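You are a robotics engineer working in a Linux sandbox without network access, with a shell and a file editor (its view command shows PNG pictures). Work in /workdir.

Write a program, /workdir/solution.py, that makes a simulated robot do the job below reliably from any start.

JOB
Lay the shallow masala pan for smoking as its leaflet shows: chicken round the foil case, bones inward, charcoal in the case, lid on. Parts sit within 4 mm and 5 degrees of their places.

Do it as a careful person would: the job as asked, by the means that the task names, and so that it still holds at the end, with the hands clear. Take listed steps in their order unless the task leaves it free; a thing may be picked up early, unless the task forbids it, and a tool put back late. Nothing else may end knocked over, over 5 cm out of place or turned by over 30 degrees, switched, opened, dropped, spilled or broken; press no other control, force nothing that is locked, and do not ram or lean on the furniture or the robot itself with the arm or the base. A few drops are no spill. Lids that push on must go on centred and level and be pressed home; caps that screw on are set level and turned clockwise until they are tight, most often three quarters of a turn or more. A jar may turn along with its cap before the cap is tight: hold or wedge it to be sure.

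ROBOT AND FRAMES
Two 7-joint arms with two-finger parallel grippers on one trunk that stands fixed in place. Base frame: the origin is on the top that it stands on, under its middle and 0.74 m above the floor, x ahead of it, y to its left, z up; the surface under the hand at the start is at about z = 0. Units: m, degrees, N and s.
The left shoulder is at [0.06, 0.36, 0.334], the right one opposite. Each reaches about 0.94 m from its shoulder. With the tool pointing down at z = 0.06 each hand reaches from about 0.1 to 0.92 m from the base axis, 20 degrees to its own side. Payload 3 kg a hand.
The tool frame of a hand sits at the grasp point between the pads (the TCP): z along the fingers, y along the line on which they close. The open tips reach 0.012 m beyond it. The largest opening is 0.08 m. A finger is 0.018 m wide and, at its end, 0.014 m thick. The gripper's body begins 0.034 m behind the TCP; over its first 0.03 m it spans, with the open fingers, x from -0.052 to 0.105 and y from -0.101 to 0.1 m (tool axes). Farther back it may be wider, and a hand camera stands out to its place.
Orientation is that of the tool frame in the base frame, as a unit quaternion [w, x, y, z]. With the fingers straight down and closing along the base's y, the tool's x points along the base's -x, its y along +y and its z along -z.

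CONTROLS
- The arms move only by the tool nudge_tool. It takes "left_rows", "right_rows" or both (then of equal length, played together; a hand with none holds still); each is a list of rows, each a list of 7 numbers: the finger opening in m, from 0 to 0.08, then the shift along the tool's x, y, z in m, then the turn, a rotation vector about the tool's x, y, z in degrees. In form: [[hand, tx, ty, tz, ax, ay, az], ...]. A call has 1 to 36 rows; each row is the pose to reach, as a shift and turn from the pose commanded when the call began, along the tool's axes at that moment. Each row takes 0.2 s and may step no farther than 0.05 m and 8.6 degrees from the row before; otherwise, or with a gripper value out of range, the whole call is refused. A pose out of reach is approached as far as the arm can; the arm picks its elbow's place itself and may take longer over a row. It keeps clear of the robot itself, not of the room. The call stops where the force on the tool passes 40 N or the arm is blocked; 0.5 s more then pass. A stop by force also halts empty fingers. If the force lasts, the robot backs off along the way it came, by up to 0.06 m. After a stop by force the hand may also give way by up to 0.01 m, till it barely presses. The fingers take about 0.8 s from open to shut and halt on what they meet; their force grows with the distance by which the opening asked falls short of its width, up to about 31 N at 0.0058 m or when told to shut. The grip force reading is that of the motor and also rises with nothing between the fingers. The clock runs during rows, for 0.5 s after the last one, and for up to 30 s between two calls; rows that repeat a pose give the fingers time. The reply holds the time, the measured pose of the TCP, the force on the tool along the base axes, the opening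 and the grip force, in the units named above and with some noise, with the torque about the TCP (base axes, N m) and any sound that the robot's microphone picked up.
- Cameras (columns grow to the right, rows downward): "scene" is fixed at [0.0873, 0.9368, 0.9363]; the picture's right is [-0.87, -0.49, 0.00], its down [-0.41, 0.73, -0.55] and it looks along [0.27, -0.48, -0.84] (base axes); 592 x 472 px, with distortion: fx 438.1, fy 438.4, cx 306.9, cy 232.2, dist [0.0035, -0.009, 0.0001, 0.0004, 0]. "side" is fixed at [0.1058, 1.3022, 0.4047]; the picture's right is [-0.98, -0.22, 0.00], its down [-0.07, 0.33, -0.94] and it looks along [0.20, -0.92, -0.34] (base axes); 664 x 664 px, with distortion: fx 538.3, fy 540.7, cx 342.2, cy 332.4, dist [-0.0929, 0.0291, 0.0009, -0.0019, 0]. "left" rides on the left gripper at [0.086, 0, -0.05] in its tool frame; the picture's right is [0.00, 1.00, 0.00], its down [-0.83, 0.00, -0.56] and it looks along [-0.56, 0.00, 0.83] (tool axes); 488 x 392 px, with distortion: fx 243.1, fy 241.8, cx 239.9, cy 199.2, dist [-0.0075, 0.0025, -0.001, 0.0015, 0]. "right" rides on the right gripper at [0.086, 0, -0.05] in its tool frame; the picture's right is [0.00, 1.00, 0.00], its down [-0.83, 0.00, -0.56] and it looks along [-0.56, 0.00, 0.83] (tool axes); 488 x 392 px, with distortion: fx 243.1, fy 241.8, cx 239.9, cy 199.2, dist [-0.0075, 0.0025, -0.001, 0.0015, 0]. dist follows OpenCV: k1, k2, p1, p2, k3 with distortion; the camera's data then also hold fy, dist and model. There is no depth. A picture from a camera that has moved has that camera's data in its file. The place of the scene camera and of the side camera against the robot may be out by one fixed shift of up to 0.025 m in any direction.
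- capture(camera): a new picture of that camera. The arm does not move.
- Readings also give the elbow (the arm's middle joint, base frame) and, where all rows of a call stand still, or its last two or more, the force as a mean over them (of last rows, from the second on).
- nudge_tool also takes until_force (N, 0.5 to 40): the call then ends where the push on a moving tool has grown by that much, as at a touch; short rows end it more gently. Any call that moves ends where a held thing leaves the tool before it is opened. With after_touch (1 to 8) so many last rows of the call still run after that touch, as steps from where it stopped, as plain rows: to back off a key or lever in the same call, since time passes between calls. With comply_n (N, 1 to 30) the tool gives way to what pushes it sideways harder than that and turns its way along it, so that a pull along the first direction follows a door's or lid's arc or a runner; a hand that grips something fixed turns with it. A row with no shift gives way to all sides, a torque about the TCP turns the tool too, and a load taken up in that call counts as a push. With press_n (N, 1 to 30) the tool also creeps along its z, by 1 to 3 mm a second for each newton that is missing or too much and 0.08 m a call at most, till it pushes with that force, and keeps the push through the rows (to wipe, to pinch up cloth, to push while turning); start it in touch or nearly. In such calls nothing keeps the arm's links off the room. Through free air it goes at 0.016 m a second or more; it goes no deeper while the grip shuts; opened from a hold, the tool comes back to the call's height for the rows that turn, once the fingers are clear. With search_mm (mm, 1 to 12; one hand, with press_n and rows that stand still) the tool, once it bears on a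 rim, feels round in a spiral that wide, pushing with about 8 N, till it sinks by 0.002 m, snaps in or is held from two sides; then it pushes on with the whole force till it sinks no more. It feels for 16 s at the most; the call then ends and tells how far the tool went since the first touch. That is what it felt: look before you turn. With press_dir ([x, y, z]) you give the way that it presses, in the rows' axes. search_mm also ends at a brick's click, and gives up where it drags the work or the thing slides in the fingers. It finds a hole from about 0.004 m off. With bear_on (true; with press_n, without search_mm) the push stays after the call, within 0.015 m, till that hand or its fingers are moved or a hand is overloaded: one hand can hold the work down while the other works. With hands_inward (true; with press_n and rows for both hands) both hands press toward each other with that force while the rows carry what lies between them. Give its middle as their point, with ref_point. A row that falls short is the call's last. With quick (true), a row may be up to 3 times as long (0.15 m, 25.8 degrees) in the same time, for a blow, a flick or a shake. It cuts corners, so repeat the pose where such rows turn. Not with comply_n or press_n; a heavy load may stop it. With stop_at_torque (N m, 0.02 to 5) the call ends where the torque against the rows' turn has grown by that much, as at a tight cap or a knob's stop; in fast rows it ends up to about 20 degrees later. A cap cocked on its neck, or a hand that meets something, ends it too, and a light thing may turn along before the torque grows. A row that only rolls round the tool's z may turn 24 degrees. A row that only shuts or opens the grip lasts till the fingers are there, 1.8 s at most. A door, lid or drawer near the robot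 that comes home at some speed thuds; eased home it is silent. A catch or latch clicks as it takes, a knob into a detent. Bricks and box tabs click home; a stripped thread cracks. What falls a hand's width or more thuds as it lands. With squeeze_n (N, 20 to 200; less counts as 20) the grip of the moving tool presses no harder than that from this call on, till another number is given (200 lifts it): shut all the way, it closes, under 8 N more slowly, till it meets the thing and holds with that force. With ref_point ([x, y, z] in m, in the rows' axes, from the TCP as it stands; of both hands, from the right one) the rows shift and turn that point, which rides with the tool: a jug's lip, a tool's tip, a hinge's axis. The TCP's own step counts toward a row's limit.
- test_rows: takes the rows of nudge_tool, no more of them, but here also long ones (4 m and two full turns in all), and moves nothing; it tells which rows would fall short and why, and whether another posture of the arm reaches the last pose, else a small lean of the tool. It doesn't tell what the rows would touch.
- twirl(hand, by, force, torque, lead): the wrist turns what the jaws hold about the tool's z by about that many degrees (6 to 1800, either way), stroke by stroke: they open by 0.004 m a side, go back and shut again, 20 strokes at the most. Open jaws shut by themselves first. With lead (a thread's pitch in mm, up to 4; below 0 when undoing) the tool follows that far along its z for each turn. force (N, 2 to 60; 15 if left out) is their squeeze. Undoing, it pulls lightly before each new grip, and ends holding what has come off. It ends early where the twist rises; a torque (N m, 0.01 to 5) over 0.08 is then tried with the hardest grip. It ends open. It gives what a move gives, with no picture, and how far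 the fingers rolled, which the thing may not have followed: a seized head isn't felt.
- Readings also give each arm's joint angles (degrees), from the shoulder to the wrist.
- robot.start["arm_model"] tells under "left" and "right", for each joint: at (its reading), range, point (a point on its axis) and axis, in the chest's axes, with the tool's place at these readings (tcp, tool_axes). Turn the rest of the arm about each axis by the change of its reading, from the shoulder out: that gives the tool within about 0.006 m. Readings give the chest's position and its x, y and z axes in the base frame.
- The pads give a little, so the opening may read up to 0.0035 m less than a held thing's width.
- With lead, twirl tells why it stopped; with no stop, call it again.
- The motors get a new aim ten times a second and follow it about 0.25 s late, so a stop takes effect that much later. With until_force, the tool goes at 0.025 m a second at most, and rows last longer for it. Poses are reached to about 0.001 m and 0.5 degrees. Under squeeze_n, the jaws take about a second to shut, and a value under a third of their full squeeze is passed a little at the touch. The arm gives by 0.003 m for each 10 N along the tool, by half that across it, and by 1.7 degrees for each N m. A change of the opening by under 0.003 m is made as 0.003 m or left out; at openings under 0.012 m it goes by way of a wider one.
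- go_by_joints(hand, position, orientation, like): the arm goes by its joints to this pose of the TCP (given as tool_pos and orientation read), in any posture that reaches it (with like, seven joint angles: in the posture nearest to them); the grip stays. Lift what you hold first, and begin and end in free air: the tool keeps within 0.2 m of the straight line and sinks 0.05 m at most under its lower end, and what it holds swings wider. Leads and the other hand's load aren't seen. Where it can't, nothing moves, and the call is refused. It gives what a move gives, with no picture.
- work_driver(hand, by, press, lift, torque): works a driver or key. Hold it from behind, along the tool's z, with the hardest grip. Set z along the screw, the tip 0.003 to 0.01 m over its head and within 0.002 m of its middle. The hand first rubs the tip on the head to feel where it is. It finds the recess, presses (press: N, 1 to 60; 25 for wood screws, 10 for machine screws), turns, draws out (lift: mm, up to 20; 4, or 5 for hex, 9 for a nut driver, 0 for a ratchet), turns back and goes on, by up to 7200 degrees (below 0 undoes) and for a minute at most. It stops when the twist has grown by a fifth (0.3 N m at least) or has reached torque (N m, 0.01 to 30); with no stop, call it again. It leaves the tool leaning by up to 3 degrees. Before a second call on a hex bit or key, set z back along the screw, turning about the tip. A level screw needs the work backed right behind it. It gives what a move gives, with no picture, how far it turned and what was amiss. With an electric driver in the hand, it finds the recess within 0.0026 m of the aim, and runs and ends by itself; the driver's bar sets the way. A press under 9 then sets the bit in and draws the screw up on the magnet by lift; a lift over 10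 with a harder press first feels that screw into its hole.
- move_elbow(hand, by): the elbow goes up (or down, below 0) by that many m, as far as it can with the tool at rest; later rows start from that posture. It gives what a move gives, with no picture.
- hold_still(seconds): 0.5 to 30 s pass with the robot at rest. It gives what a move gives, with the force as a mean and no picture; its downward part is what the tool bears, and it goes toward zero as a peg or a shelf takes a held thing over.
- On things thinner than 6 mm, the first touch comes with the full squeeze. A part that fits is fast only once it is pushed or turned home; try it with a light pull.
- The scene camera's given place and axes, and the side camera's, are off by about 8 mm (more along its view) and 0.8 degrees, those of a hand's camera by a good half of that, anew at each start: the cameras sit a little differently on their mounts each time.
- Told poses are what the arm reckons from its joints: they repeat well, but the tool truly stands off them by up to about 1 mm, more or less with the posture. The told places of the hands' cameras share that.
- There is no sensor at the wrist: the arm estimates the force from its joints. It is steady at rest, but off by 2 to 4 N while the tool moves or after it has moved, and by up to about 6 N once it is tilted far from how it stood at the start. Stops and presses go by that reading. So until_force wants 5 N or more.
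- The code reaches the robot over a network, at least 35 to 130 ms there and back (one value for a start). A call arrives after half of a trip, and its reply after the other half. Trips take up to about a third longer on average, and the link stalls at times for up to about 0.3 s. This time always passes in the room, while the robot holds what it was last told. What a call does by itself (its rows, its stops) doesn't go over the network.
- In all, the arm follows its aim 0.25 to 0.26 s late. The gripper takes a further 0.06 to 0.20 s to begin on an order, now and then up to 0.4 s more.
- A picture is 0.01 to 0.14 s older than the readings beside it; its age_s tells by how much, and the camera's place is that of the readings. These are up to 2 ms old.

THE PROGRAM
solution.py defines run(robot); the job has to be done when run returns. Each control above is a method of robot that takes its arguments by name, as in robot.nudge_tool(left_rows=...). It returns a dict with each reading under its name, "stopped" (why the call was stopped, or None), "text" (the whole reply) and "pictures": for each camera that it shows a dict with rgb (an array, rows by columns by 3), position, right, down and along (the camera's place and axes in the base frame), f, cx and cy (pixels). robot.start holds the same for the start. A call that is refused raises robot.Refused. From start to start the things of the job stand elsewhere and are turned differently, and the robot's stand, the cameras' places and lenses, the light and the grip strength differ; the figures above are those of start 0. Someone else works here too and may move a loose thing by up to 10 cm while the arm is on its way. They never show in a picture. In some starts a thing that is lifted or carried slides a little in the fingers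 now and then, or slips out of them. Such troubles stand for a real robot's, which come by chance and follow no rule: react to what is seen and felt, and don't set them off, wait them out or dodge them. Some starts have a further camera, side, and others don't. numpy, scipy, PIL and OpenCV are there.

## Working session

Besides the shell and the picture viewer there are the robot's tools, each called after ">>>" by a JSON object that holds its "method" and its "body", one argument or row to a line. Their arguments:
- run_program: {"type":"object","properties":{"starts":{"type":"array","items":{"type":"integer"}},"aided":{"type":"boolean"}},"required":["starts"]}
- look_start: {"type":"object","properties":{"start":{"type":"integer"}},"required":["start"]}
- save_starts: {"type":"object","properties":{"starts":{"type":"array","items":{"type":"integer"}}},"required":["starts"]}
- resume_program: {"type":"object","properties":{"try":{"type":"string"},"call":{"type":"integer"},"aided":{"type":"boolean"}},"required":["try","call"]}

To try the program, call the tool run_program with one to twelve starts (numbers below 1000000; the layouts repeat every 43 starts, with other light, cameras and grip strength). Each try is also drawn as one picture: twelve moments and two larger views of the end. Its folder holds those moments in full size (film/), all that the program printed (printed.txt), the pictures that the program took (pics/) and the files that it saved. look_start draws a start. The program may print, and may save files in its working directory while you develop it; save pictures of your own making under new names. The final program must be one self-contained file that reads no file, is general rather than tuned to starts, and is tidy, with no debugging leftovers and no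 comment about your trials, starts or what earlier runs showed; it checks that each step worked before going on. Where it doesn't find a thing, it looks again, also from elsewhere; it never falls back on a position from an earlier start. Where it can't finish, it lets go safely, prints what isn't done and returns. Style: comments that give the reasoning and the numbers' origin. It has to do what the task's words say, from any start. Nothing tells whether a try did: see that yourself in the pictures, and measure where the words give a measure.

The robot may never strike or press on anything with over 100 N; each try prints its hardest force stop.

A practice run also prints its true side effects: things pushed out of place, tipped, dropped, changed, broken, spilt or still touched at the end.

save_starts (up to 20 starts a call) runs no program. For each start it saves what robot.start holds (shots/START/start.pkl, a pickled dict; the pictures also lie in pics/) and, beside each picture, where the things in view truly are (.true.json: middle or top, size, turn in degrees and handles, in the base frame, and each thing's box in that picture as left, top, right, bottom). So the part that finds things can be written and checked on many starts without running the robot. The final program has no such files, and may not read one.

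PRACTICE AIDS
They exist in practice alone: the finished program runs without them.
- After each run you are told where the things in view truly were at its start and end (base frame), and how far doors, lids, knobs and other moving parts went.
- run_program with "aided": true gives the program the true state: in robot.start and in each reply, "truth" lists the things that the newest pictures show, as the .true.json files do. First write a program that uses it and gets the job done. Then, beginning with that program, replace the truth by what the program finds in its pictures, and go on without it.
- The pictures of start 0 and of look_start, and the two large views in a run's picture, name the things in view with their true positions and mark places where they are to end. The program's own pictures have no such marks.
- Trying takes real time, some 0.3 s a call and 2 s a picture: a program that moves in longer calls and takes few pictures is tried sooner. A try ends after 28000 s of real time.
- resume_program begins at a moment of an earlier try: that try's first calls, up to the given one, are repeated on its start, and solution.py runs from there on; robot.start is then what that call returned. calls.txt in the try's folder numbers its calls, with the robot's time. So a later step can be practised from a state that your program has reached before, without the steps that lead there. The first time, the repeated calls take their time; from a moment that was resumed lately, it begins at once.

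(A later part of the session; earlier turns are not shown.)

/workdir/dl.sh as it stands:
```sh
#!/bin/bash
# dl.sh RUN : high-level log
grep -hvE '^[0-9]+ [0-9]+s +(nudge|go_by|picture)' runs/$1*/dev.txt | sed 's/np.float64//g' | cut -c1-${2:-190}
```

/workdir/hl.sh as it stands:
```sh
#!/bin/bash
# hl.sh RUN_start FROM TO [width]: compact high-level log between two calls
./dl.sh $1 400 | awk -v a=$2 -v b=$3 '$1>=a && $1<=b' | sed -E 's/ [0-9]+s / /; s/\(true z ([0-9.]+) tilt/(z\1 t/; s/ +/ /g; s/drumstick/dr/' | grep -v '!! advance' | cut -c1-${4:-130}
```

>>> {"method": "run_program", "body": {
  "starts": [1080,1081,1082,1083,1084,1085,1086,1087,1088,1089,1090,1091],
  "aided": true
}}

```text
start 1080: the program ran to its end; ended at 910 s after 782 calls; force stops 0; side effects: none; picture: runs/058_start1080/film.png
truly, at the start (base frame, m): shallow masala pan middle [0.324, 0.451, 0.038], turned 3.0 degrees; marinated drumstick middle [0.231, 0.828, 0.019], turned -12.0 degrees; marinated drumstick middle [0.221, 0.76, 0.019], turned -12.0 degrees; marinated thigh chunk middle [0.211, 0.693, 0.02], turned -12.0 degrees; marinated drumstick middle [0.328, 0.813, 0.019], turned -8.0 degrees; marinated drumstick middle [0.318, 0.746, 0.019], turned -8.0 degrees; marinated thigh chunk middle [0.308, 0.679, 0.02], turned -8.0 degrees; marinated drumstick middle [0.425, 0.799, 0.019], turned -4.0 degrees; marinated drumstick middle [0.415, 0.732, 0.019], turned -4.0 degrees; marinated thigh chunk middle [0.405, 0.665, 0.02], turned -4.0 degrees; pleated foil case middle [0.596, 0.245, 0.015], turned 0.0 degrees; charcoal chunk middle [0.56, 0.362, 0.012], turned 146.0 degrees; domed pan lid middle [0.317, 0.155, 0.029], turned -90.0 degrees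; green tikka cube middle [0.446, -0.055, 0.026], turned -83.0 degrees; orange tikka cube middle [0.378, -0.055, 0.026], turned -97.0 degrees; green tikka cube middle [0.446, -0.125, 0.026], turned -97.0 degrees
truly, at the end (base frame, m): shallow masala pan middle [0.324, 0.45, 0.038], turned 3.0 degrees; marinated drumstick middle [0.398, 0.466, 0.023], turned 14.0 degrees; marinated drumstick middle [0.371, 0.511, 0.023], turned 53.0 degrees; marinated thigh chunk middle [0.319, 0.536, 0.024], turned 93.0 degrees; marinated drumstick middle [0.272, 0.506, 0.023], turned 133.0 degrees; marinated drumstick middle [0.248, 0.459, 0.023], turned 173.0 degrees; marinated thigh chunk middle [0.252, 0.404, 0.024], turned -147.0 degrees; marinated drumstick middle [0.301, 0.377, 0.023], turned -107.0 degrees; marinated drumstick middle [0.354, 0.38, 0.023], turned -67.0 degrees; marinated thigh chunk middle [0.401, 0.411, 0.024], turned -27.0 degrees; pleated foil case middle [0.324, 0.449, 0.023], turned 103.0 degrees; charcoal chunk middle [0.324, 0.45, 0.028], turned 4.0 degrees; domed pan lid middle [0.323, 0.45, 0.096], turned -32.0 degrees; steel chicken tray middle [0.317, 0.745, 0.006], turned -98.0 degrees; smoking leaflet middle [0.634, 0.648, 0.133], turned -91.0 degrees; three-armed handle middle [0.337, -0.66, 0.016], turned -90.0 degrees
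truly, parts that move: light switch rocker turns from -7 (shut) to 7 (open) degrees: 7 at the start, 7 to 7 on the way, 7 at the end

start 1081: the program crashed; ended at 118 s after 71 calls; force stops 0; side effects: none; picture: runs/058_start1081/film.png
truly, at the start (base frame, m): shallow masala pan middle [0.312, 0.502, 0.038], turned 5.0 degrees; marinated drumstick middle [0.243, 0.866, 0.019], turned 1.0 degrees; marinated drumstick middle [0.249, 0.798, 0.019], turned 1.0 degrees; marinated thigh chunk middle [0.254, 0.73, 0.02], turned 1.0 degrees; marinated drumstick middle [0.341, 0.874, 0.019], turned 5.0 degrees; marinated drumstick middle [0.346, 0.806, 0.019], turned 5.0 degrees; marinated thigh chunk middle [0.351, 0.738, 0.02], turned 5.0 degrees; marinated drumstick middle [0.439, 0.882, 0.019], turned 9.0 degrees; marinated drumstick middle [0.444, 0.815, 0.019], turned 9.0 degrees; marinated thigh chunk middle [0.449, 0.747, 0.02], turned 9.0 degrees; pleated foil case middle [0.676, 0.266, 0.015], turned 11.0 degrees; charcoal chunk middle [0.499, 0.149, 0.012], turned 53.0 degrees; domed pan lid middle [0.263, 0.184, 0.029], turned 92.0 degrees; green tikka cube middle [0.446, -0.005, 0.026], turned -83.0 degrees; green tikka cube middle [0.446, -0.075, 0.026], turned -97.0 degrees; orange tikka cube middle [0.379, -0.005, 0.026], turned -97.0 degrees
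truly, at the end (base frame, m): shallow masala pan middle [0.312, 0.502, 0.038], turned 5.0 degrees; marinated drumstick middle [0.243, 0.866, 0.019], turned 1.0 degrees; marinated drumstick middle [0.249, 0.798, 0.019], turned 1.0 degrees; marinated thigh chunk middle [0.254, 0.73, 0.02], turned 1.0 degrees; marinated drumstick middle [0.341, 0.874, 0.019], turned 5.0 degrees; marinated drumstick middle [0.346, 0.806, 0.019], turned 5.0 degrees; marinated thigh chunk middle [0.351, 0.738, 0.02], turned 5.0 degrees; marinated drumstick middle [0.439, 0.882, 0.019], turned 9.0 degrees; marinated drumstick middle [0.444, 0.815, 0.019], turned 9.0 degrees; marinated thigh chunk middle [0.449, 0.747, 0.02], turned 9.0 degrees; pleated foil case middle [0.676, 0.266, 0.015], turned 11.0 degrees; charcoal chunk middle [0.499, 0.149, 0.012], turned 53.0 degrees; domed pan lid middle [0.263, 0.184, 0.029], turned 92.0 degrees; steel chicken tray middle [0.345, 0.805, 0.006], turned -85.0 degrees; smoking leaflet middle [0.624, 0.713, 0.133], turned -91.0 degrees; chilli cup middle [0.245, -0.79, 0.021], turned -90.0 degrees
truly, parts that move: light switch rocker turns from -7 (shut) to 7 (open) degrees: 7 at the start, 7 to 7 on the way, 7 at the end
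Traceback (most recent call last):
  File "solution.py", line 1801, in run
    try: _run(Proxy(robot))
         ~~~~^^^^^^^^^^^^^^
  File "solution.py", line 1713, in run
    cook.work()
    ~~~~~~~~~^^
  File "solution.py", line 1707, in work
    self.cover()
    ~~~~~~~~~~^^
  File "solution.py", line 1692, in cover
    self.fill()
    ~~~~~~~~~^^
  File "solution.py", line 1684, in fill
    self.lay(thing, place)
    ~~~~~~~~^^^^^^^^^^^^^^
  File "solution.py", line 1761, in g
    try: r = f(self, *a, **k)
             ~^^^^^^^^^^^^^^^
  File "solution.py", line 1621, in lay
    self.advance(thing, place, share)
    ~~~~~~~~~~~~^^^^^^^^^^^^^^^^^^^^^
  File "solution.py", line 1761, in g
    try: r = f(self, *a, **k)
             ~^^^^^^^^^^^^^^^
  File "solution.py", line 1559, in advance
    self.by_way_of_tray(thing, self.handholds(thing), thing.rest, place)
                               ~~~~~~~~~~~~~~^^^^^^^
  File "solution.py", line 1540, in handholds
    return easiest([thing.plain_grips(twist) for twist in (0, 20, -20, 40, -40)],
           ~~~~~~~^^^^^^^^^^^^^^^^^^^^^^^^^^^^^^^^^^^^^^^^^^^^^^^^^^^^^^^^^^^^^^^
  File "solution.py", line 1024, in easiest
    price = cost(choice)
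  File "solution.py", line 1541, in <lambda>
    lambda grips: min(self.cost(thing, grip, thing.pose) for grip in grips), 400)[0] or []
                  ~~~^^^^^^^^^^^^^^^^^^^^^^^^^^^^^^^^^^^^^^^^^^^^^^^^^^^^^^
ValueError: min() iterable argument is empty

start 1082: the program ran to its end; ended at 794 s after 663 calls; force stops 0; side effects: none; picture: runs/058_start1082/film.png
truly, at the start (base frame, m): shallow masala pan middle [0.327, 0.454, 0.038], turned -178.0 degrees; marinated drumstick middle [0.263, 0.826, 0.019], turned -6.0 degrees; marinated drumstick middle [0.261, 0.758, 0.019], turned -6.0 degrees; marinated thigh chunk middle [0.258, 0.69, 0.02], turned -6.0 degrees; marinated drumstick middle [0.361, 0.823, 0.019], turned -2.0 degrees; marinated drumstick middle [0.359, 0.755, 0.019], turned -2.0 degrees; marinated thigh chunk middle [0.356, 0.687, 0.02], turned -2.0 degrees; marinated drumstick middle [0.459, 0.82, 0.019], turned 2.0 degrees; marinated drumstick middle [0.457, 0.752, 0.019], turned 2.0 degrees; marinated thigh chunk middle [0.454, 0.684, 0.02], turned 2.0 degrees; pleated foil case middle [0.572, 0.289, 0.015], turned 28.0 degrees; charcoal chunk middle [0.572, 0.167, 0.012], turned 146.0 degrees; domed pan lid middle [0.319, 0.156, 0.029], turned -81.0 degrees; green tikka cube middle [0.446, -0.055, 0.026], turned -83.0 degrees; orange tikka cube middle [0.378, -0.055, 0.026], turned -97.0 degrees; green tikka cube middle [0.446, -0.125, 0.026], turned -97.0 degrees
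truly, at the end (base frame, m): shallow masala pan middle [0.327, 0.454, 0.038], turned -178.0 degrees; marinated drumstick middle [0.401, 0.47, 0.023], turned 11.0 degrees; marinated drumstick middle [0.373, 0.514, 0.023], turned 51.0 degrees; marinated thigh chunk middle [0.324, 0.538, 0.024], turned 93.0 degrees; marinated drumstick middle [0.277, 0.511, 0.023], turned 131.0 degrees; marinated drumstick middle [0.252, 0.465, 0.023], turned 172.0 degrees; marinated thigh chunk middle [0.255, 0.41, 0.024], turned -148.0 degrees; marinated drumstick middle [0.302, 0.383, 0.023], turned -108.0 degrees; marinated drumstick middle [0.353, 0.386, 0.023], turned -69.0 degrees; marinated thigh chunk middle [0.401, 0.415, 0.024], turned -28.0 degrees; pleated foil case middle [0.328, 0.454, 0.023], turned 75.0 degrees; charcoal chunk middle [0.326, 0.457, 0.028], turned 3.0 degrees; domed pan lid middle [0.327, 0.454, 0.096], turned -23.0 degrees; steel chicken tray middle [0.358, 0.753, 0.006], turned -92.0 degrees; smoking leaflet middle [0.63, 0.631, 0.133], turned -90.0 degrees; three-armed handle middle [0.337, -0.66, 0.016], turned -90.0 degrees
truly, parts that move: light switch rocker turns from -7 (shut) to 7 (open) degrees: 7 at the start, 7 to 7 on the way, 7 at the end

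start 1083: the program ran to its end; ended at 860 s after 742 calls; force stops 0; side effects: none; picture: runs/058_start1083/film.png
truly, at the start (base frame, m): shallow masala pan middle [0.331, 0.459, 0.038], turned 0.0 degrees; marinated drumstick middle [0.151, 0.816, 0.019], turned -9.0 degrees; marinated drumstick middle [0.146, 0.748, 0.019], turned -9.0 degrees; marinated thigh chunk middle [0.139, 0.681, 0.02], turned -9.0 degrees; marinated drumstick middle [0.249, 0.808, 0.019], turned -5.0 degrees; marinated drumstick middle [0.243, 0.74, 0.019], turned -5.0 degrees; marinated thigh chunk middle [0.237, 0.673, 0.02], turned -5.0 degrees; marinated drumstick middle [0.347, 0.8, 0.019], turned -1.0 degrees; marinated drumstick middle [0.341, 0.732, 0.019], turned -1.0 degrees; marinated thigh chunk middle [0.335, 0.665, 0.02], turned -1.0 degrees; pleated foil case middle [0.572, 0.275, 0.015], turned -121.0 degrees; charcoal chunk middle [0.455, 0.275, 0.012], turned -96.0 degrees; domed pan lid middle [0.293, 0.155, 0.029], turned -178.0 degrees; green tikka cube middle [0.446, -0.055, 0.026], turned -83.0 degrees; orange tikka cube middle [0.379, -0.055, 0.026], turned -97.0 degrees; green tikka cube middle [0.446, -0.125, 0.026], turned -97.0 degrees
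truly, at the end (base frame, m): shallow masala pan middle [0.33, 0.461, 0.038], turned 0.0 degrees; marinated drumstick middle [0.406, 0.475, 0.023], turned 9.0 degrees; marinated drumstick middle [0.378, 0.521, 0.023], turned 50.0 degrees; marinated thigh chunk middle [0.329, 0.547, 0.024], turned 92.0 degrees; marinated drumstick middle [0.28, 0.519, 0.023], turned 130.0 degrees; marinated drumstick middle [0.255, 0.474, 0.023], turned 169.0 degrees; marinated thigh chunk middle [0.255, 0.419, 0.024], turned -149.0 degrees; marinated drumstick middle [0.304, 0.39, 0.023], turned -110.0 degrees; marinated drumstick middle [0.355, 0.389, 0.023], turned -70.0 degrees; marinated thigh chunk middle [0.404, 0.42, 0.024], turned -28.0 degrees; pleated foil case middle [0.332, 0.462, 0.023], turned -122.0 degrees; domed pan lid middle [0.33, 0.461, 0.096], turned -116.0 degrees; steel chicken tray middle [0.242, 0.739, 0.006], turned -95.0 degrees; smoking leaflet middle [0.621, 0.619, 0.133], turned -88.0 degrees; three-armed handle middle [0.337, -0.66, 0.016], turned -90.0 degrees; chilli cup middle [0.245, -0.84, 0.021], turned -90.0 degrees
truly, parts that move: light switch rocker turns from -7 (shut) to 7 (open) degrees: 7 at the start, 7 to 7 on the way, 7 at the end

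start 1084: the program ran to its end; ended at 671 s after 549 calls; force stops 0; side effects: none; picture: runs/058_start1084/film.png
truly, at the start (base frame, m): shallow masala pan middle [0.339, 0.457, 0.038], turned -1.0 degrees; marinated drumstick middle [0.226, 0.828, 0.019], turned -5.0 degrees; marinated drumstick middle [0.225, 0.76, 0.019], turned -5.0 degrees; marinated thigh chunk middle [0.222, 0.692, 0.02], turned -5.0 degrees; marinated drumstick middle [0.324, 0.826, 0.019], turned -1.0 degrees; marinated drumstick middle [0.323, 0.758, 0.019], turned -1.0 degrees; marinated thigh chunk middle [0.32, 0.69, 0.02], turned -1.0 degrees; marinated drumstick middle [0.422, 0.824, 0.019], turned 3.0 degrees; marinated drumstick middle [0.421, 0.756, 0.019], turned 3.0 degrees; marinated thigh chunk middle [0.418, 0.688, 0.02], turned 3.0 degrees; pleated foil case middle [0.562, 0.3, 0.015], turned -167.0 degrees; charcoal chunk middle [0.44, 0.261, 0.012], turned -152.0 degrees; domed pan lid middle [0.239, 0.162, 0.029], turned -99.0 degrees; green tikka cube middle [0.446, -0.055, 0.026], turned -83.0 degrees; green tikka cube middle [0.446, -0.125, 0.026], turned -97.0 degrees; orange tikka cube middle [0.379, -0.055, 0.026], turned -97.0 degrees
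truly, at the end (base frame, m): shallow masala pan middle [0.339, 0.457, 0.038], turned -1.0 degrees; marinated drumstick middle [0.414, 0.469, 0.023], turned 9.0 degrees; marinated drumstick middle [0.388, 0.516, 0.023], turned 49.0 degrees; marinated thigh chunk middle [0.339, 0.543, 0.024], turned 89.0 degrees; marinated drumstick middle [0.291, 0.517, 0.023], turned 129.0 degrees; marinated drumstick middle [0.264, 0.473, 0.023], turned 169.0 degrees; marinated thigh chunk middle [0.264, 0.417, 0.024], turned -151.0 degrees; marinated drumstick middle [0.311, 0.387, 0.023], turned -111.0 degrees; marinated drumstick middle [0.362, 0.386, 0.023], turned -71.0 degrees; marinated thigh chunk middle [0.411, 0.414, 0.024], turned -31.0 degrees; pleated foil case middle [0.339, 0.458, 0.023], turned -167.0 degrees; charcoal chunk middle [0.338, 0.457, 0.028], turned 0.0 degrees; domed pan lid middle [0.339, 0.458, 0.096], turned -32.0 degrees; smoking leaflet middle [0.621, 0.639, 0.133], turned -90.0 degrees; steel chicken tray middle [0.321, 0.757, 0.006], turned -91.0 degrees; three-armed handle middle [0.337, -0.66, 0.016], turned -90.0 degrees

start 1085: the program ran to its end; ended at 758 s after 663 calls; force stops 0; side effects: none; picture: runs/058_start1085/film.png
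truly, at the start (base frame, m): shallow masala pan middle [0.326, 0.458, 0.038], turned -2.0 degrees; marinated drumstick middle [0.24, 0.836, 0.019], turned -5.0 degrees; marinated drumstick middle [0.239, 0.768, 0.019], turned -5.0 degrees; marinated thigh chunk middle [0.237, 0.7, 0.02], turned -5.0 degrees; marinated drumstick middle [0.338, 0.834, 0.019], turned -1.0 degrees; marinated drumstick middle [0.337, 0.766, 0.019], turned -1.0 degrees; marinated thigh chunk middle [0.335, 0.698, 0.02], turned -1.0 degrees; marinated drumstick middle [0.436, 0.833, 0.019], turned 3.0 degrees; marinated drumstick middle [0.435, 0.765, 0.019], turned 3.0 degrees; marinated thigh chunk middle [0.433, 0.696, 0.02], turned 3.0 degrees; pleated foil case middle [0.591, 0.299, 0.015], turned 165.0 degrees; charcoal chunk middle [0.54, 0.135, 0.012], turned 133.0 degrees; domed pan lid middle [0.251, 0.156, 0.029], turned -82.0 degrees; green tikka cube middle [0.446, -0.055, 0.026], turned -83.0 degrees; green tikka cube middle [0.446, -0.125, 0.026], turned -97.0 degrees; orange tikka cube middle [0.379, -0.055, 0.026], turned -97.0 degrees
truly, at the end (base frame, m): shallow masala pan middle [0.325, 0.458, 0.038], turned -2.0 degrees; marinated drumstick middle [0.4, 0.468, 0.023], turned 8.0 degrees; marinated drumstick middle [0.376, 0.515, 0.023], turned 47.0 degrees; marinated thigh chunk middle [0.327, 0.543, 0.024], turned 89.0 degrees; marinated drumstick middle [0.276, 0.517, 0.023], turned 131.0 degrees; marinated drumstick middle [0.25, 0.473, 0.023], turned 168.0 degrees; marinated thigh chunk middle [0.25, 0.418, 0.024], turned -152.0 degrees; marinated drumstick middle [0.296, 0.387, 0.023], turned -113.0 degrees; marinated drumstick middle [0.349, 0.386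, 0.023], turned -73.0 degrees; marinated thigh chunk middle [0.398, 0.413, 0.024], turned -33.0 degrees; pleated foil case middle [0.324, 0.458, 0.023], turned -62.0 degrees; charcoal chunk middle [0.324, 0.459, 0.028], turned -1.0 degrees; domed pan lid middle [0.324, 0.457, 0.096], turned -15.0 degrees; smoking leaflet middle [0.628, 0.599, 0.133], turned -92.0 degrees; steel chicken tray middle [0.335, 0.765, 0.006], turned -91.0 degrees; three-armed handle middle [0.337, -0.66, 0.016], turned -90.0 degrees
truly, parts that move: light switch rocker turns from -7 (shut) to 7 (open) degrees: 7 at the start, 7 to 7 on the way, 7 at the end

start 1086: the program ran to its end; ended at 786 s after 652 calls; force stops 0; side effects: none; picture: runs/058_start1086/film.png
truly, at the start (base frame, m): shallow masala pan middle [0.299, 0.464, 0.038], turned -1.0 degrees; marinated drumstick middle [0.263, 0.807, 0.019], turned -8.0 degrees; marinated drumstick middle [0.258, 0.739, 0.019], turned -8.0 degrees; marinated thigh chunk middle [0.253, 0.671, 0.02], turned -8.0 degrees; marinated drumstick middle [0.361, 0.8, 0.019], turned -4.0 degrees; marinated drumstick middle [0.356, 0.732, 0.019], turned -4.0 degrees; marinated thigh chunk middle [0.351, 0.664, 0.02], turned -4.0 degrees; marinated drumstick middle [0.459, 0.793, 0.019], turned 0.0 degrees; marinated drumstick middle [0.454, 0.726, 0.019], turned 0.0 degrees; marinated thigh chunk middle [0.448, 0.658, 0.02], turned 0.0 degrees; pleated foil case middle [0.556, 0.354, 0.015], turned 68.0 degrees; charcoal chunk middle [0.659, 0.229, 0.012], turned 151.0 degrees; domed pan lid middle [0.249, 0.154, 0.029], turned 163.0 degrees; green tikka cube middle [0.446, -0.055, 0.026], turned -83.0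 degrees; green tikka cube middle [0.446, -0.125, 0.026], turned -97.0 degrees; orange tikka cube middle [0.379, -0.055, 0.026], turned -97.0 degrees
truly, at the end (base frame, m): shallow masala pan middle [0.298, 0.465, 0.038], turned -1.0 degrees; marinated drumstick middle [0.374, 0.478, 0.023], turned 9.0 degrees; marinated drumstick middle [0.348, 0.522, 0.023], turned 49.0 degrees; marinated thigh chunk middle [0.299, 0.551, 0.024], turned 90.0 degrees; marinated drumstick middle [0.251, 0.525, 0.023], turned 132.0 degrees; marinated drumstick middle [0.224, 0.48, 0.023], turned 169.0 degrees; marinated thigh chunk middle [0.372, 0.423, 0.024], turned -30.0 degrees; marinated drumstick middle [0.272, 0.394, 0.023], turned -110.0 degrees; marinated drumstick middle [0.323, 0.393, 0.023], turned -69.0 degrees; marinated thigh chunk middle [0.225, 0.424, 0.024], turned -151.0 degrees; pleated foil case middle [0.3, 0.465, 0.023], turned 112.0 degrees; charcoal chunk middle [0.298, 0.466, 0.028], turned -1.0 degrees; domed pan lid middle [0.298, 0.465, 0.096], turned -126.0 degrees; steel chicken tray middle [0.355, 0.731, 0.006], turned -94.0 degrees; smoking leaflet middle [0.628, 0.65, 0.133], turned -90.0 degrees; three-armed handle middle [0.337, -0.66, 0.016], turned -90.0 degrees
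truly, parts that move: light switch rocker turns from -7 (shut) to 7 (open) degrees: 7 at the start, 7 to 7 on the way, 7 at the end

start 1087: the program ran to its end; ended at 696 s after 580 calls; force stops 0; side effects: none; picture: runs/058_start1087/film.png
truly, at the start (base frame, m): shallow masala pan middle [0.335, 0.445, 0.038], turned 0.0 degrees; marinated drumstick middle [0.235, 0.818, 0.019], turned -15.0 degrees; marinated drumstick middle [0.222, 0.751, 0.019], turned -15.0 degrees; marinated thigh chunk middle [0.209, 0.685, 0.02], turned -15.0 degrees; marinated drumstick middle [0.331, 0.8, 0.019], turned -11.0 degrees; marinated drumstick middle [0.319, 0.734, 0.019], turned -11.0 degrees; marinated thigh chunk middle [0.306, 0.667, 0.02], turned -11.0 degrees; marinated drumstick middle [0.428, 0.782, 0.019], turned -7.0 degrees; marinated drumstick middle [0.415, 0.716, 0.019], turned -7.0 degrees; marinated thigh chunk middle [0.402, 0.649, 0.02], turned -7.0 degrees; pleated foil case middle [0.58, 0.353, 0.015], turned 44.0 degrees; charcoal chunk middle [0.534, 0.183, 0.012], turned -116.0 degrees; domed pan lid middle [0.274, 0.145, 0.029], turned -85.0 degrees; green tikka cube middle [0.446, -0.055, 0.026], turned -83.0 degrees; orange tikka cube middle [0.379, -0.055, 0.026], turned -97.0 degrees; green tikka cube middle [0.446, -0.125, 0.026], turned -97.0 degrees
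truly, at the end (base frame, m): shallow masala pan middle [0.335, 0.445, 0.038], turned 0.0 degrees; marinated drumstick middle [0.41, 0.457, 0.023], turned 11.0 degrees; marinated drumstick middle [0.384, 0.503, 0.023], turned 50.0 degrees; marinated thigh chunk middle [0.334, 0.529, 0.024], turned 90.0 degrees; marinated drumstick middle [0.286, 0.503, 0.023], turned 130.0 degrees; marinated drumstick middle [0.26, 0.457, 0.023], turned 170.0 degrees; marinated thigh chunk middle [0.262, 0.402, 0.024], turned -150.0 degrees; marinated drumstick middle [0.308, 0.373, 0.023], turned -109.0 degrees; marinated drumstick middle [0.361, 0.373, 0.023], turned -70.0 degrees; marinated thigh chunk middle [0.408, 0.402, 0.024], turned -30.0 degrees; pleated foil case middle [0.335, 0.444, 0.023], turned 180.0 degrees; domed pan lid middle [0.334, 0.444, 0.096], turned -23.0 degrees; steel chicken tray middle [0.317, 0.732, 0.006], turned -101.0 degrees; smoking leaflet middle [0.628, 0.65, 0.133], turned -90.0 degrees; three-armed handle middle [0.337, -0.66, 0.016], turned -90.0 degrees; chilli cup middle [0.245, -0.84, 0.021], turned -90.0 degrees
truly, parts that move: light switch rocker turns from -7 (shut) to 7 (open) degrees: 7 at the start, 7 to 7 on the way, 7 at the end

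start 1088: the program ran to its end; ended at 787 s after 667 calls; force stops 0; side effects: none; picture: runs/058_start1088/film.png
truly, at the start (base frame, m): shallow masala pan middle [0.322, 0.459, 0.038], turned -3.0 degrees; marinated drumstick middle [0.232, 0.814, 0.019], turned -8.0 degrees; marinated drumstick middle [0.227, 0.746, 0.019], turned -8.0 degrees; marinated thigh chunk middle [0.222, 0.678, 0.02], turned -8.0 degrees; marinated drumstick middle [0.33, 0.807, 0.019], turned -4.0 degrees; marinated drumstick middle [0.325, 0.74, 0.019], turned -4.0 degrees; marinated thigh chunk middle [0.319, 0.672, 0.02], turned -4.0 degrees; marinated drumstick middle [0.427, 0.801, 0.019], turned 0.0 degrees; marinated drumstick middle [0.423, 0.733, 0.019], turned 0.0 degrees; marinated thigh chunk middle [0.417, 0.665, 0.02], turned 0.0 degrees; pleated foil case middle [0.511, 0.271, 0.015], turned -86.0 degrees; charcoal chunk middle [0.56, 0.34, 0.012], turned -2.0 degrees; domed pan lid middle [0.268, 0.163, 0.029], turned -87.0 degrees; green tikka cube middle [0.446, -0.055, 0.026], turned -83.0 degrees; orange tikka cube middle [0.378, -0.055, 0.026], turned -97.0 degrees; green tikka cube middle [0.446, -0.125, 0.026], turned -97.0 degrees
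truly, at the end (base frame, m): shallow masala pan middle [0.323, 0.459, 0.038], turned -4.0 degrees; marinated drumstick middle [0.397, 0.468, 0.023], turned 6.0 degrees; marinated drumstick middle [0.376, 0.514, 0.023], turned 46.0 degrees; marinated thigh chunk middle [0.327, 0.544, 0.024], turned 87.0 degrees; marinated drumstick middle [0.277, 0.521, 0.023], turned 127.0 degrees; marinated drumstick middle [0.249, 0.477, 0.023], turned 167.0 degrees; marinated thigh chunk middle [0.391, 0.413, 0.024], turned -34.0 degrees; marinated drumstick middle [0.29, 0.389, 0.023], turned -110.0 degrees; marinated drumstick middle [0.342, 0.386, 0.023], turned -70.0 degrees; marinated thigh chunk middle [0.248, 0.423, 0.024], turned -155.0 degrees; pleated foil case middle [0.323, 0.459, 0.023], turned -89.0 degrees; charcoal chunk middle [0.322, 0.459, 0.028], turned -3.0 degrees; domed pan lid middle [0.322, 0.459, 0.096], turned -22.0 degrees; steel chicken tray middle [0.323, 0.738, 0.006], turned -94.0 degrees; smoking leaflet middle [0.625, 0.665, 0.133], turned -94.0 degrees; three-armed handle middle [0.337, -0.66, 0.016], turned -90.0 degrees
truly, parts that move: light switch rocker turns from -7 (shut) to 7 (open) degrees: 7 at the start, 7 to 7 on the way, 7 at the end

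start 1089: the program ran to its end; ended at 770 s after 652 calls; force stops 0; side effects: none; picture: runs/058_start1089/film.png
truly, at the start (base frame, m): shallow masala pan middle [0.33, 0.46, 0.038], turned -3.0 degrees; marinated drumstick middle [0.203, 0.809, 0.019], turned -3.0 degrees; marinated drumstick middle [0.204, 0.741, 0.019], turned -3.0 degrees; marinated thigh chunk middle [0.204, 0.673, 0.02], turned -3.0 degrees; marinated drumstick middle [0.301, 0.811, 0.019], turned 1.0 degrees; marinated drumstick middle [0.302, 0.743, 0.019], turned 1.0 degrees; marinated thigh chunk middle [0.302, 0.675, 0.02], turned 1.0 degrees; marinated drumstick middle [0.399, 0.813, 0.019], turned 5.0 degrees; marinated drumstick middle [0.4, 0.745, 0.019], turned 5.0 degrees; marinated thigh chunk middle [0.4, 0.677, 0.02], turned 5.0 degrees; pleated foil case middle [0.647, 0.229, 0.015], turned 20.0 degrees; charcoal chunk middle [0.615, 0.319, 0.012], turned -118.0 degrees; domed pan lid middle [0.381, 0.136, 0.029], turned 85.0 degrees; green tikka cube middle [0.446, -0.055, 0.026], turned -83.0 degrees; orange tikka cube middle [0.378, -0.055, 0.026], turned -97.0 degrees; green tikka cube middle [0.446, -0.125, 0.026], turned -97.0 degrees
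truly, at the end (base frame, m): shallow masala pan middle [0.33, 0.46, 0.038], turned -3.0 degrees; marinated drumstick middle [0.405, 0.469, 0.023], turned 7.0 degrees; marinated drumstick middle [0.3, 0.39, 0.023], turned -113.0 degrees; marinated thigh chunk middle [0.334, 0.545, 0.024], turned 88.0 degrees; marinated drumstick middle [0.284, 0.521, 0.023], turned 128.0 degrees; marinated drumstick middle [0.256, 0.478, 0.023], turned 168.0 degrees; marinated thigh chunk middle [0.401, 0.415, 0.024], turned -33.0 degrees; marinated drumstick middle [0.382, 0.515, 0.023], turned 49.0 degrees; marinated drumstick middle [0.351, 0.388, 0.023], turned -71.0 degrees; marinated thigh chunk middle [0.254, 0.422, 0.024], turned -153.0 degrees; pleated foil case middle [0.332, 0.46, 0.023], turned 153.0 degrees; domed pan lid middle [0.33, 0.46, 0.096], turned 141.0 degrees; steel chicken tray middle [0.301, 0.741, 0.006], turned -89.0 degrees; smoking leaflet middle [0.632, 0.592, 0.133], turned -91.0 degrees; three-armed handle middle [0.337, -0.66, 0.016], turned -90.0 degrees; chilli cup middle [0.245, -0.84, 0.021], turned -90.0 degrees
truly, parts that move: light switch rocker turns from -7 (shut) to 7 (open) degrees: 7 at the start, 7 to 7 on the way, 7 at the end

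start 1090: the program ran to its end; ended at 970 s after 823 calls; force stops 0; side effects: none; picture: runs/058_start1090/film.png
truly, at the start (base frame, m): shallow masala pan middle [0.296, 0.446, 0.038], turned -3.0 degrees; marinated drumstick middle [0.186, 0.785, 0.019], turned 4.0 degrees; marinated drumstick middle [0.196, 0.718, 0.019], turned 4.0 degrees; marinated thigh chunk middle [0.206, 0.651, 0.02], turned 4.0 degrees; marinated drumstick middle [0.283, 0.8, 0.019], turned 8.0 degrees; marinated drumstick middle [0.293, 0.733, 0.019], turned 8.0 degrees; marinated thigh chunk middle [0.303, 0.665, 0.02], turned 8.0 degrees; marinated drumstick middle [0.38, 0.815, 0.019], turned 12.0 degrees; marinated drumstick middle [0.39, 0.747, 0.019], turned 12.0 degrees; marinated thigh chunk middle [0.4, 0.68, 0.02], turned 12.0 degrees; pleated foil case middle [0.463, 0.2, 0.015], turned 144.0 degrees; charcoal chunk middle [0.46, 0.023, 0.012], turned -92.0 degrees; domed pan lid middle [0.205, 0.142, 0.029], turned 91.0 degrees; kebab stand leaflet middle [0.634, -0.38, 0.133], turned -90.0 degrees; green tikka cube middle [0.446, -0.195, 0.026], turned -90.0 degrees; steel chicken tray middle [0.292, 0.731, 0.006], turned -82.0 degrees
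truly, at the end (base frame, m): shallow masala pan middle [0.296, 0.446, 0.038], turned -3.0 degrees; marinated drumstick middle [0.372, 0.454, 0.023], turned 10.0 degrees; marinated drumstick middle [0.348, 0.501, 0.023], turned 47.0 degrees; marinated thigh chunk middle [0.206, 0.651, 0.02], turned 4.0 degrees; marinated drumstick middle [0.25, 0.504, 0.023], turned 127.0 degrees; marinated drumstick middle [0.221, 0.464, 0.023], turned 166.0 degrees; marinated thigh chunk middle [0.303, 0.665, 0.02], turned 8.0 degrees; marinated drumstick middle [0.265, 0.376, 0.023], turned -111.0 degrees; marinated drumstick middle [0.3, 0.369, 0.027], turned -62.0 degrees; marinated thigh chunk middle [0.4, 0.68, 0.02], turned 12.0 degrees; pleated foil case middle [0.315, 0.429, 0.023], turned 136.0 degrees; charcoal chunk middle [0.46, 0.023, 0.012], turned -92.0 degrees; domed pan lid middle [0.205, 0.142, 0.029], turned 91.0 degrees; steel chicken tray middle [0.292, 0.731, 0.006], turned -82.0 degrees; smoking leaflet middle [0.624, 0.649, 0.133], turned -88.0 degrees; three-armed handle middle [0.337, -0.66, 0.016], turned -90.0 degrees
truly, parts that move: light switch rocker turns from -7 (shut) to 7 (open) degrees: 7 at the start, 7 to 7 on the way, 7 at the end
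drumstick: the hand was held up
drumstick: the hand was held up
drumstick: the hand was held up
drumstick: the hand was held up
drumstick: the hand was held up
drumstick: the fingers closed to 0.016 m, not 0.029
drumstick: the hand was held up
drumstick: there is no way to take hold of it
drumstick: the hand was held up
drumstick: there is no way to take hold of it
drumstick: there is no way to take hold of it
drumstick: there is no way to take hold of it
drumstick: there is no way to take hold of it
drumstick: there is no way to take hold of it
drumstick: there is no way to take hold of it
drumstick: there is no way to take hold of it
drumstick: there is no way to take hold of it
drumstick: there is no way to take hold of it
Stopped: the drumstick is not in its place. Not done: drumstick, drumstick, chunk, chunk, chunk, charcoal, lid.

start 1091: the program ran to its end; ended at 734 s after 597 calls; force stops 0; side effects: none; picture: runs/058_start1091/film.png
truly, at the start (base frame, m): shallow masala pan middle [0.335, 0.455, 0.038], turned 0.0 degrees; marinated drumstick middle [0.236, 0.825, 0.019], turned -16.0 degrees; marinated drumstick middle [0.222, 0.759, 0.019], turned -16.0 degrees; marinated thigh chunk middle [0.207, 0.692, 0.02], turned -16.0 degrees; marinated drumstick middle [0.332, 0.805, 0.019], turned -12.0 degrees; marinated drumstick middle [0.318, 0.738, 0.019], turned -12.0 degrees; marinated thigh chunk middle [0.303, 0.672, 0.02], turned -12.0 degrees; marinated drumstick middle [0.428, 0.784, 0.019], turned -8.0 degrees; marinated drumstick middle [0.413, 0.718, 0.019], turned -8.0 degrees; marinated thigh chunk middle [0.398, 0.651, 0.02], turned -8.0 degrees; pleated foil case middle [0.64, 0.256, 0.015], turned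 9.0 degrees; charcoal chunk middle [0.587, 0.336, 0.012], turned -5.0 degrees; domed pan lid middle [0.251, 0.172, 0.029], turned 178.0 degrees; green tikka cube middle [0.446, -0.055, 0.026], turned -83.0 degrees; orange tikka cube middle [0.378, -0.055, 0.026], turned -97.0 degrees; green tikka cube middle [0.446, -0.125, 0.026], turned -97.0 degrees
truly, at the end (base frame, m): shallow masala pan middle [0.335, 0.455, 0.038], turned 0.0 degrees; marinated drumstick middle [0.41, 0.466, 0.023], turned 9.0 degrees; marinated drumstick middle [0.384, 0.512, 0.023], turned 49.0 degrees; marinated thigh chunk middle [0.335, 0.538, 0.024], turned 90.0 degrees; marinated drumstick middle [0.287, 0.514, 0.023], turned 130.0 degrees; marinated drumstick middle [0.26, 0.468, 0.023], turned 169.0 degrees; marinated thigh chunk middle [0.262, 0.412, 0.024], turned -150.0 degrees; marinated drumstick middle [0.308, 0.384, 0.023], turned -110.0 degrees; marinated drumstick middle [0.36, 0.383, 0.023], turned -71.0 degrees; marinated thigh chunk middle [0.408, 0.412, 0.024], turned -30.0 degrees; pleated foil case middle [0.335, 0.454, 0.023], turned 143.0 degrees; charcoal chunk middle [0.335, 0.455, 0.028], turned 1.0 degrees; domed pan lid middle [0.334, 0.454, 0.096], turned -119.0 degrees; steel chicken tray middle [0.316, 0.737, 0.006], turned -102.0 degrees; smoking leaflet middle [0.629, 0.669, 0.133], turned -92.0 degrees; three-armed handle middle [0.337, -0.66, 0.016], turned -90.0 degrees
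truly, parts that move: light switch rocker turns from -7 (shut) to 7 (open) degrees: 7 at the start, 7 to 7 on the way, 7 at the end; door lever turns from 0 (shut) to 40 (open) degrees: -0 at the start, -0 to -0 on the way, -0 at the end
```

```bash
cd /workdir; python3 fe.py 058 2>/dev/null; ./hl.sh 058_start1081 55 75 200 | grep -v spot;  ./hl.sh 052_start1038 60 95 200 | grep -v spot | head; n=$(grep -n '!!' runs/058_start1090/dev.txt | head -1 | cut -d: -f1); sed -n "$((n-40)),$((n+2))p" runs/058_start1090/dev.txt | grep -v picture | cut -c1-170
```

```text
058_start1080 12 things; worst thig 2.0 mm, drum 1 deg, drum tilt 0
058_start1081 12 things; worst case 433.8 mm, drum 134 deg, coal tilt 92
058_start1082 12 things; worst drum 3.2 mm, drum 1 deg, drum tilt 0
058_start1083 12 things; worst case 2.2 mm, coal 3 deg, drum tilt 0
058_start1084 12 things; worst thig 2.3 mm, coal 1 deg, drum tilt 0
058_start1085 12 things; worst drum 2.5 mm, drum 3 deg, drum tilt 0
058_start1086 12 things; worst thig 2.2 mm, drum 3 deg, drum tilt 0
058_start1087 12 things; worst lid 1.4 mm, drum 1 deg, drum tilt 0
058_start1088 12 things; worst drum 2.4 mm, drum 4 deg, drum tilt 0
058_start1089 12 things; worst case 2.0 mm, drum 2 deg, drum tilt 0
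058_start1090 12 things; worst coal 453.7 mm, coal 89 deg, coal tilt 92
058_start1091 12 things; worst drum 2.2 mm, drum 1 deg, drum tilt 0
59 confirm foil case True [0.23, 1.26, 1.24] [0.6784 0.2666 0. ] yaw 0.0 tilt 0 ERR 2.4 0.6 yaw 0.0 (z0.0150 t 0)
59 FIND charcoal
66 confirm charcoal True [1.0, 0.93, 1.1] [0.4993 0.1499 0.0121] yaw 53.5 tilt 92 ERR 0.3 0.9 yaw 0.5 (z0.0120 t 92)
66 FIND tray
71 confirm tray True [1.35, 1.35, 1.36] [0.3452 0.8061 0. ] yaw 4.9 tilt 0 ERR 0.2 1.1 yaw 89.9 (z0.0060 t 0)
71 SURVEYED mount [0.1 3.3 1.2] [0.07 0.27 0.04] pan [0.3118 0.5031 0. ] yaw 4.7 tilt 0 ERR -0.2 1.1 yaw -0.3 (z0.0380 t 0) leaflets [array([0.53, 0.72, 0. ]), array([ 0.54, -0.33, 0. ])]
71 LAY foil case
71 END real 284 cpu 41
65 confirm charcoal True [1.13, 1.11, 1.11] [0.498 0.1481 0.0121] yaw 53.6 tilt 92 ERR -1.0 -0.9 yaw 0.6 (z0.0120 t 92)
65 FIND tray
70 confirm tray True [0.56, 0.56, 1.36] [0.3469 0.8041 0. ] yaw 4.7 tilt 0 ERR 0.9 0.1 yaw 89.7 (z0.0060 t 0)
70 SURVEYED mount [ 1.7 -0.9 8.5] [-0.28 -0.19 -0.51] pan [0.3125 0.5023 0. ] yaw 4.2 tilt 0 ERR 0.5 0.3 yaw -0.8 (z0.0380 t 0) leaflets [array([0.53, 0.71, 0. ]), array([ 0.54, -0.33, 0. ])]
70 LAY foil case
70 TAKE foil case [0.677 0.264 0. ] yaw 0 lean 45 width 0.062 cost 5
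80 see foil case [1.16] [0.6779 0.2646 0. ] yaw 0.0 tilt 0 ERR 0.9 -1.4 yaw 0.0 (z0.0150 t 0)
82 see foil case [1.07] [0.677 0.2639 0. ] yaw 0.0 tilt 0 ERR 0.0 -2.1 yaw 0.0 (z0.0150 t 0)
87 SET foil case [0. 0. 0.008] 180
95 check pan True 1.90 [-0.4 -0.3 0. ] [0.3122 0.5021 0. ] yaw 4.2 tilt 0 ERR 0.2 0.1 yaw -0.8 (z0.0380 t 0)
121 191s       nudge [0.3611, 0.4536, 0.1241] [-67, -21, 65, 170, 141, 21, 52] [2.9, -0.7, 1.4] 0.0256   
123 191s   check pan True 1.86 [0.9 0.4 0. ] [0.2958 0.4455 0.    ] yaw -2.7 tilt 0 ERR -0.2 -0.5 yaw 0.3 (true z 0.0380 tilt 0)
124 192s       nudge [0.365, 0.454, 0.0638] [-114, -18, 109, 165, 155, 30, 34] [-0.9, -0.1, 2.5] 0.0256   
125 194s       nudge [0.3665, 0.4543, 0.0373] [-122, -27, 120, 164, 156, 37, 40] [-1.8, -0.6, 1.4] 0.0256 STOPPED stopped in row 7 (left hand): the force on the tool chan
126 195s       nudge [0.3676, 0.4546, 0.0372] [-122, -27, 120, 164, 156, 37, 40] [-1.4, 0.3, 1.2] 0.0336   
127 196s       nudge [0.3645, 0.4549, 0.0639] [-113, -18, 108, 166, 155, 30, 35] [-0.2, 0.6, -1.8] 0.0336   
129 198s       nudge [0.3615, 0.4535, 0.1246] [-64, -18, 61, 169, 142, 19, 48] [0.4, -0.8, -2.1] 0.0336   
130 198s   see drumstick [0.84]  [0.371  0.4541 0.0235] yaw 10.1 tilt 0 ERR -1.0 0.1 yaw 0.1 (true z 0.0230 tilt 0)
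130 198s  LAID drumstick seen [ 0.  -0.9  0. ] [-0.   0.   2.8] TRUE [ 0.7 -1.3 -0.5] yaw 3 tilt 0
130 198s LAY drumstick
130 198s  TAKE drumstick [0.282 0.799 0.02 ] yaw 8 lean 42 width 0.029 cost 6
131 200s       nudge [0.362, 0.4537, 0.1248] [-64, -18, 61, 169, 142, 19, 48] [0.3, -0.3, -2.0] 0.0424   
132 201s       go_by [0.3798, 0.5419, 0.1167] [-82, -3, 57, 160, 118, 17, 47] [1.0, -2.2, -0.3] 0.0424   
133 202s       go_by [0.3614, 0.6631, 0.1164] [-104, 9, 57, 152, 94, 19, 48] [1.0, -0.2, -1.0] 0.0424   
134 204s       go_by [0.2785, 0.7979, 0.1203] [-127, 23, 59, 142, 71, 19, 47] [-0.5, -2.0, -0.9] 0.0424   
135 205s       nudge [0.2789, 0.798, 0.1202] [-127, 23, 59, 142, 71, 19, 47] [-0.1, -1.9, -0.9] 0.0424   
137 205s   see drumstick [1.04]  [0.2832 0.8002 0.0195] yaw 9.0 tilt 0 ERR 0.2 0.2 yaw 1.0 (true z 0.0190 tilt 0)
138 206s       nudge [0.2796, 0.8002, 0.0604] [-123, 37, 55, 138, 77, 10, 34] [0.7, 0.2, 1.0] 0.0424   
139 206s   see drumstick [1.07]  [0.2826 0.8    0.0195] yaw 8.9 tilt 0 ERR -0.4 0.0 yaw 0.9 (true z 0.0190 tilt 0)
140 207s       nudge [0.28, 0.7992, 0.0605] [-123, 37, 54, 138, 76, 10, 35] [0.9, 0.7, 0.0] 0.0424   
141 209s       nudge [0.2793, 0.7992, 0.0291] [-123, 45, 54, 135, 78, 6, 28] [1.7, 0.7, 1.1] 0.0424  {'until_force': 9} 
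142 210s       nudge [0.28, 0.8001, 0.0202] [-122, 47, 53, 134, 79, 5, 26] [1.9, 0.5, 1.4] 0.0424  {'until_force': 7} 
143 211s       nudge [0.28, 0.8002, 0.0203] [-122, 47, 53, 134, 79, 5, 26] [1.8, 0.4, 1.6] 0.0292   
144 213s       nudge [0.2794, 0.799, 0.1203] [-128, 23, 60, 142, 72, 18, 47] [-0.6, 1.6, -1.5] 0.0292   
144 213s  SET drumstick [-0.049  0.058  0.024] 130
145 214s       go_by [0.3847, 0.6782, 0.1482] [-123, 16, 69, 145, 42, 36, 30] [1.5, 2.2, -1.1] 0.0292   
146 216s       go_by [0.3738, 0.5584, 0.139] [-122, 11, 81, 148, 8, 50, 17] [1.4, 0.2, -0.4] 0.0288   
147 218s       go_by [0.3091, 0.5343, 0.1381] [-119, 10, 92, 151, -29, 67, 6] [1.1, -1.0, 1.1] 0.0288   
148 219s       go_by [0.2827, 0.4921, 0.1268] [-116, 22, 97, 158, -47, 74, 0] [1.5, 0.3, 1.2] 0.0288   
149 219s    REFUSED go_by_joints it found no way there; nothing moved
150 221s       nudge [0.2814, 0.4639, 0.1243] [-117, 27, 107, 166, -61, 75, -8] [-0.1, -0.4, 1.4] 0.0288   
151 221s       nudge [0.2814, 0.4641, 0.1243] [-118, 27, 107, 166, -62, 75, -8] [-0.7, -0.7, 1.0] 0.0288   
153 221s   check pan True 1.67 [-0.5  0.4  0. ] [0.2954 0.4457 0.    ] yaw -2.7 tilt 0 ERR -0.6 -0.3 yaw 0.3 (true z 0.0380 tilt 0)
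154 223s       nudge [0.2662, 0.4836, 0.0925] [-126, 8, 112, 168, -59, 56, -13] [1.0, -0.6, -1.6] 0.0288 STOPPED stopped in row 4 (left hand): the arm was blocked (arm ne
154 223s   !! set_down the hand was held up match 1.67
154 223s   !! advance the hand was held up match 1.67
155 227s       nudge [0.2662, 0.4837, 0.0339] [-131, -22, 125, 167, -40, 28, -20] [0.0, -0.8, -0.1] 0.0288 STOPPED stopped in row 17 (left hand): the force on the tool ch
```

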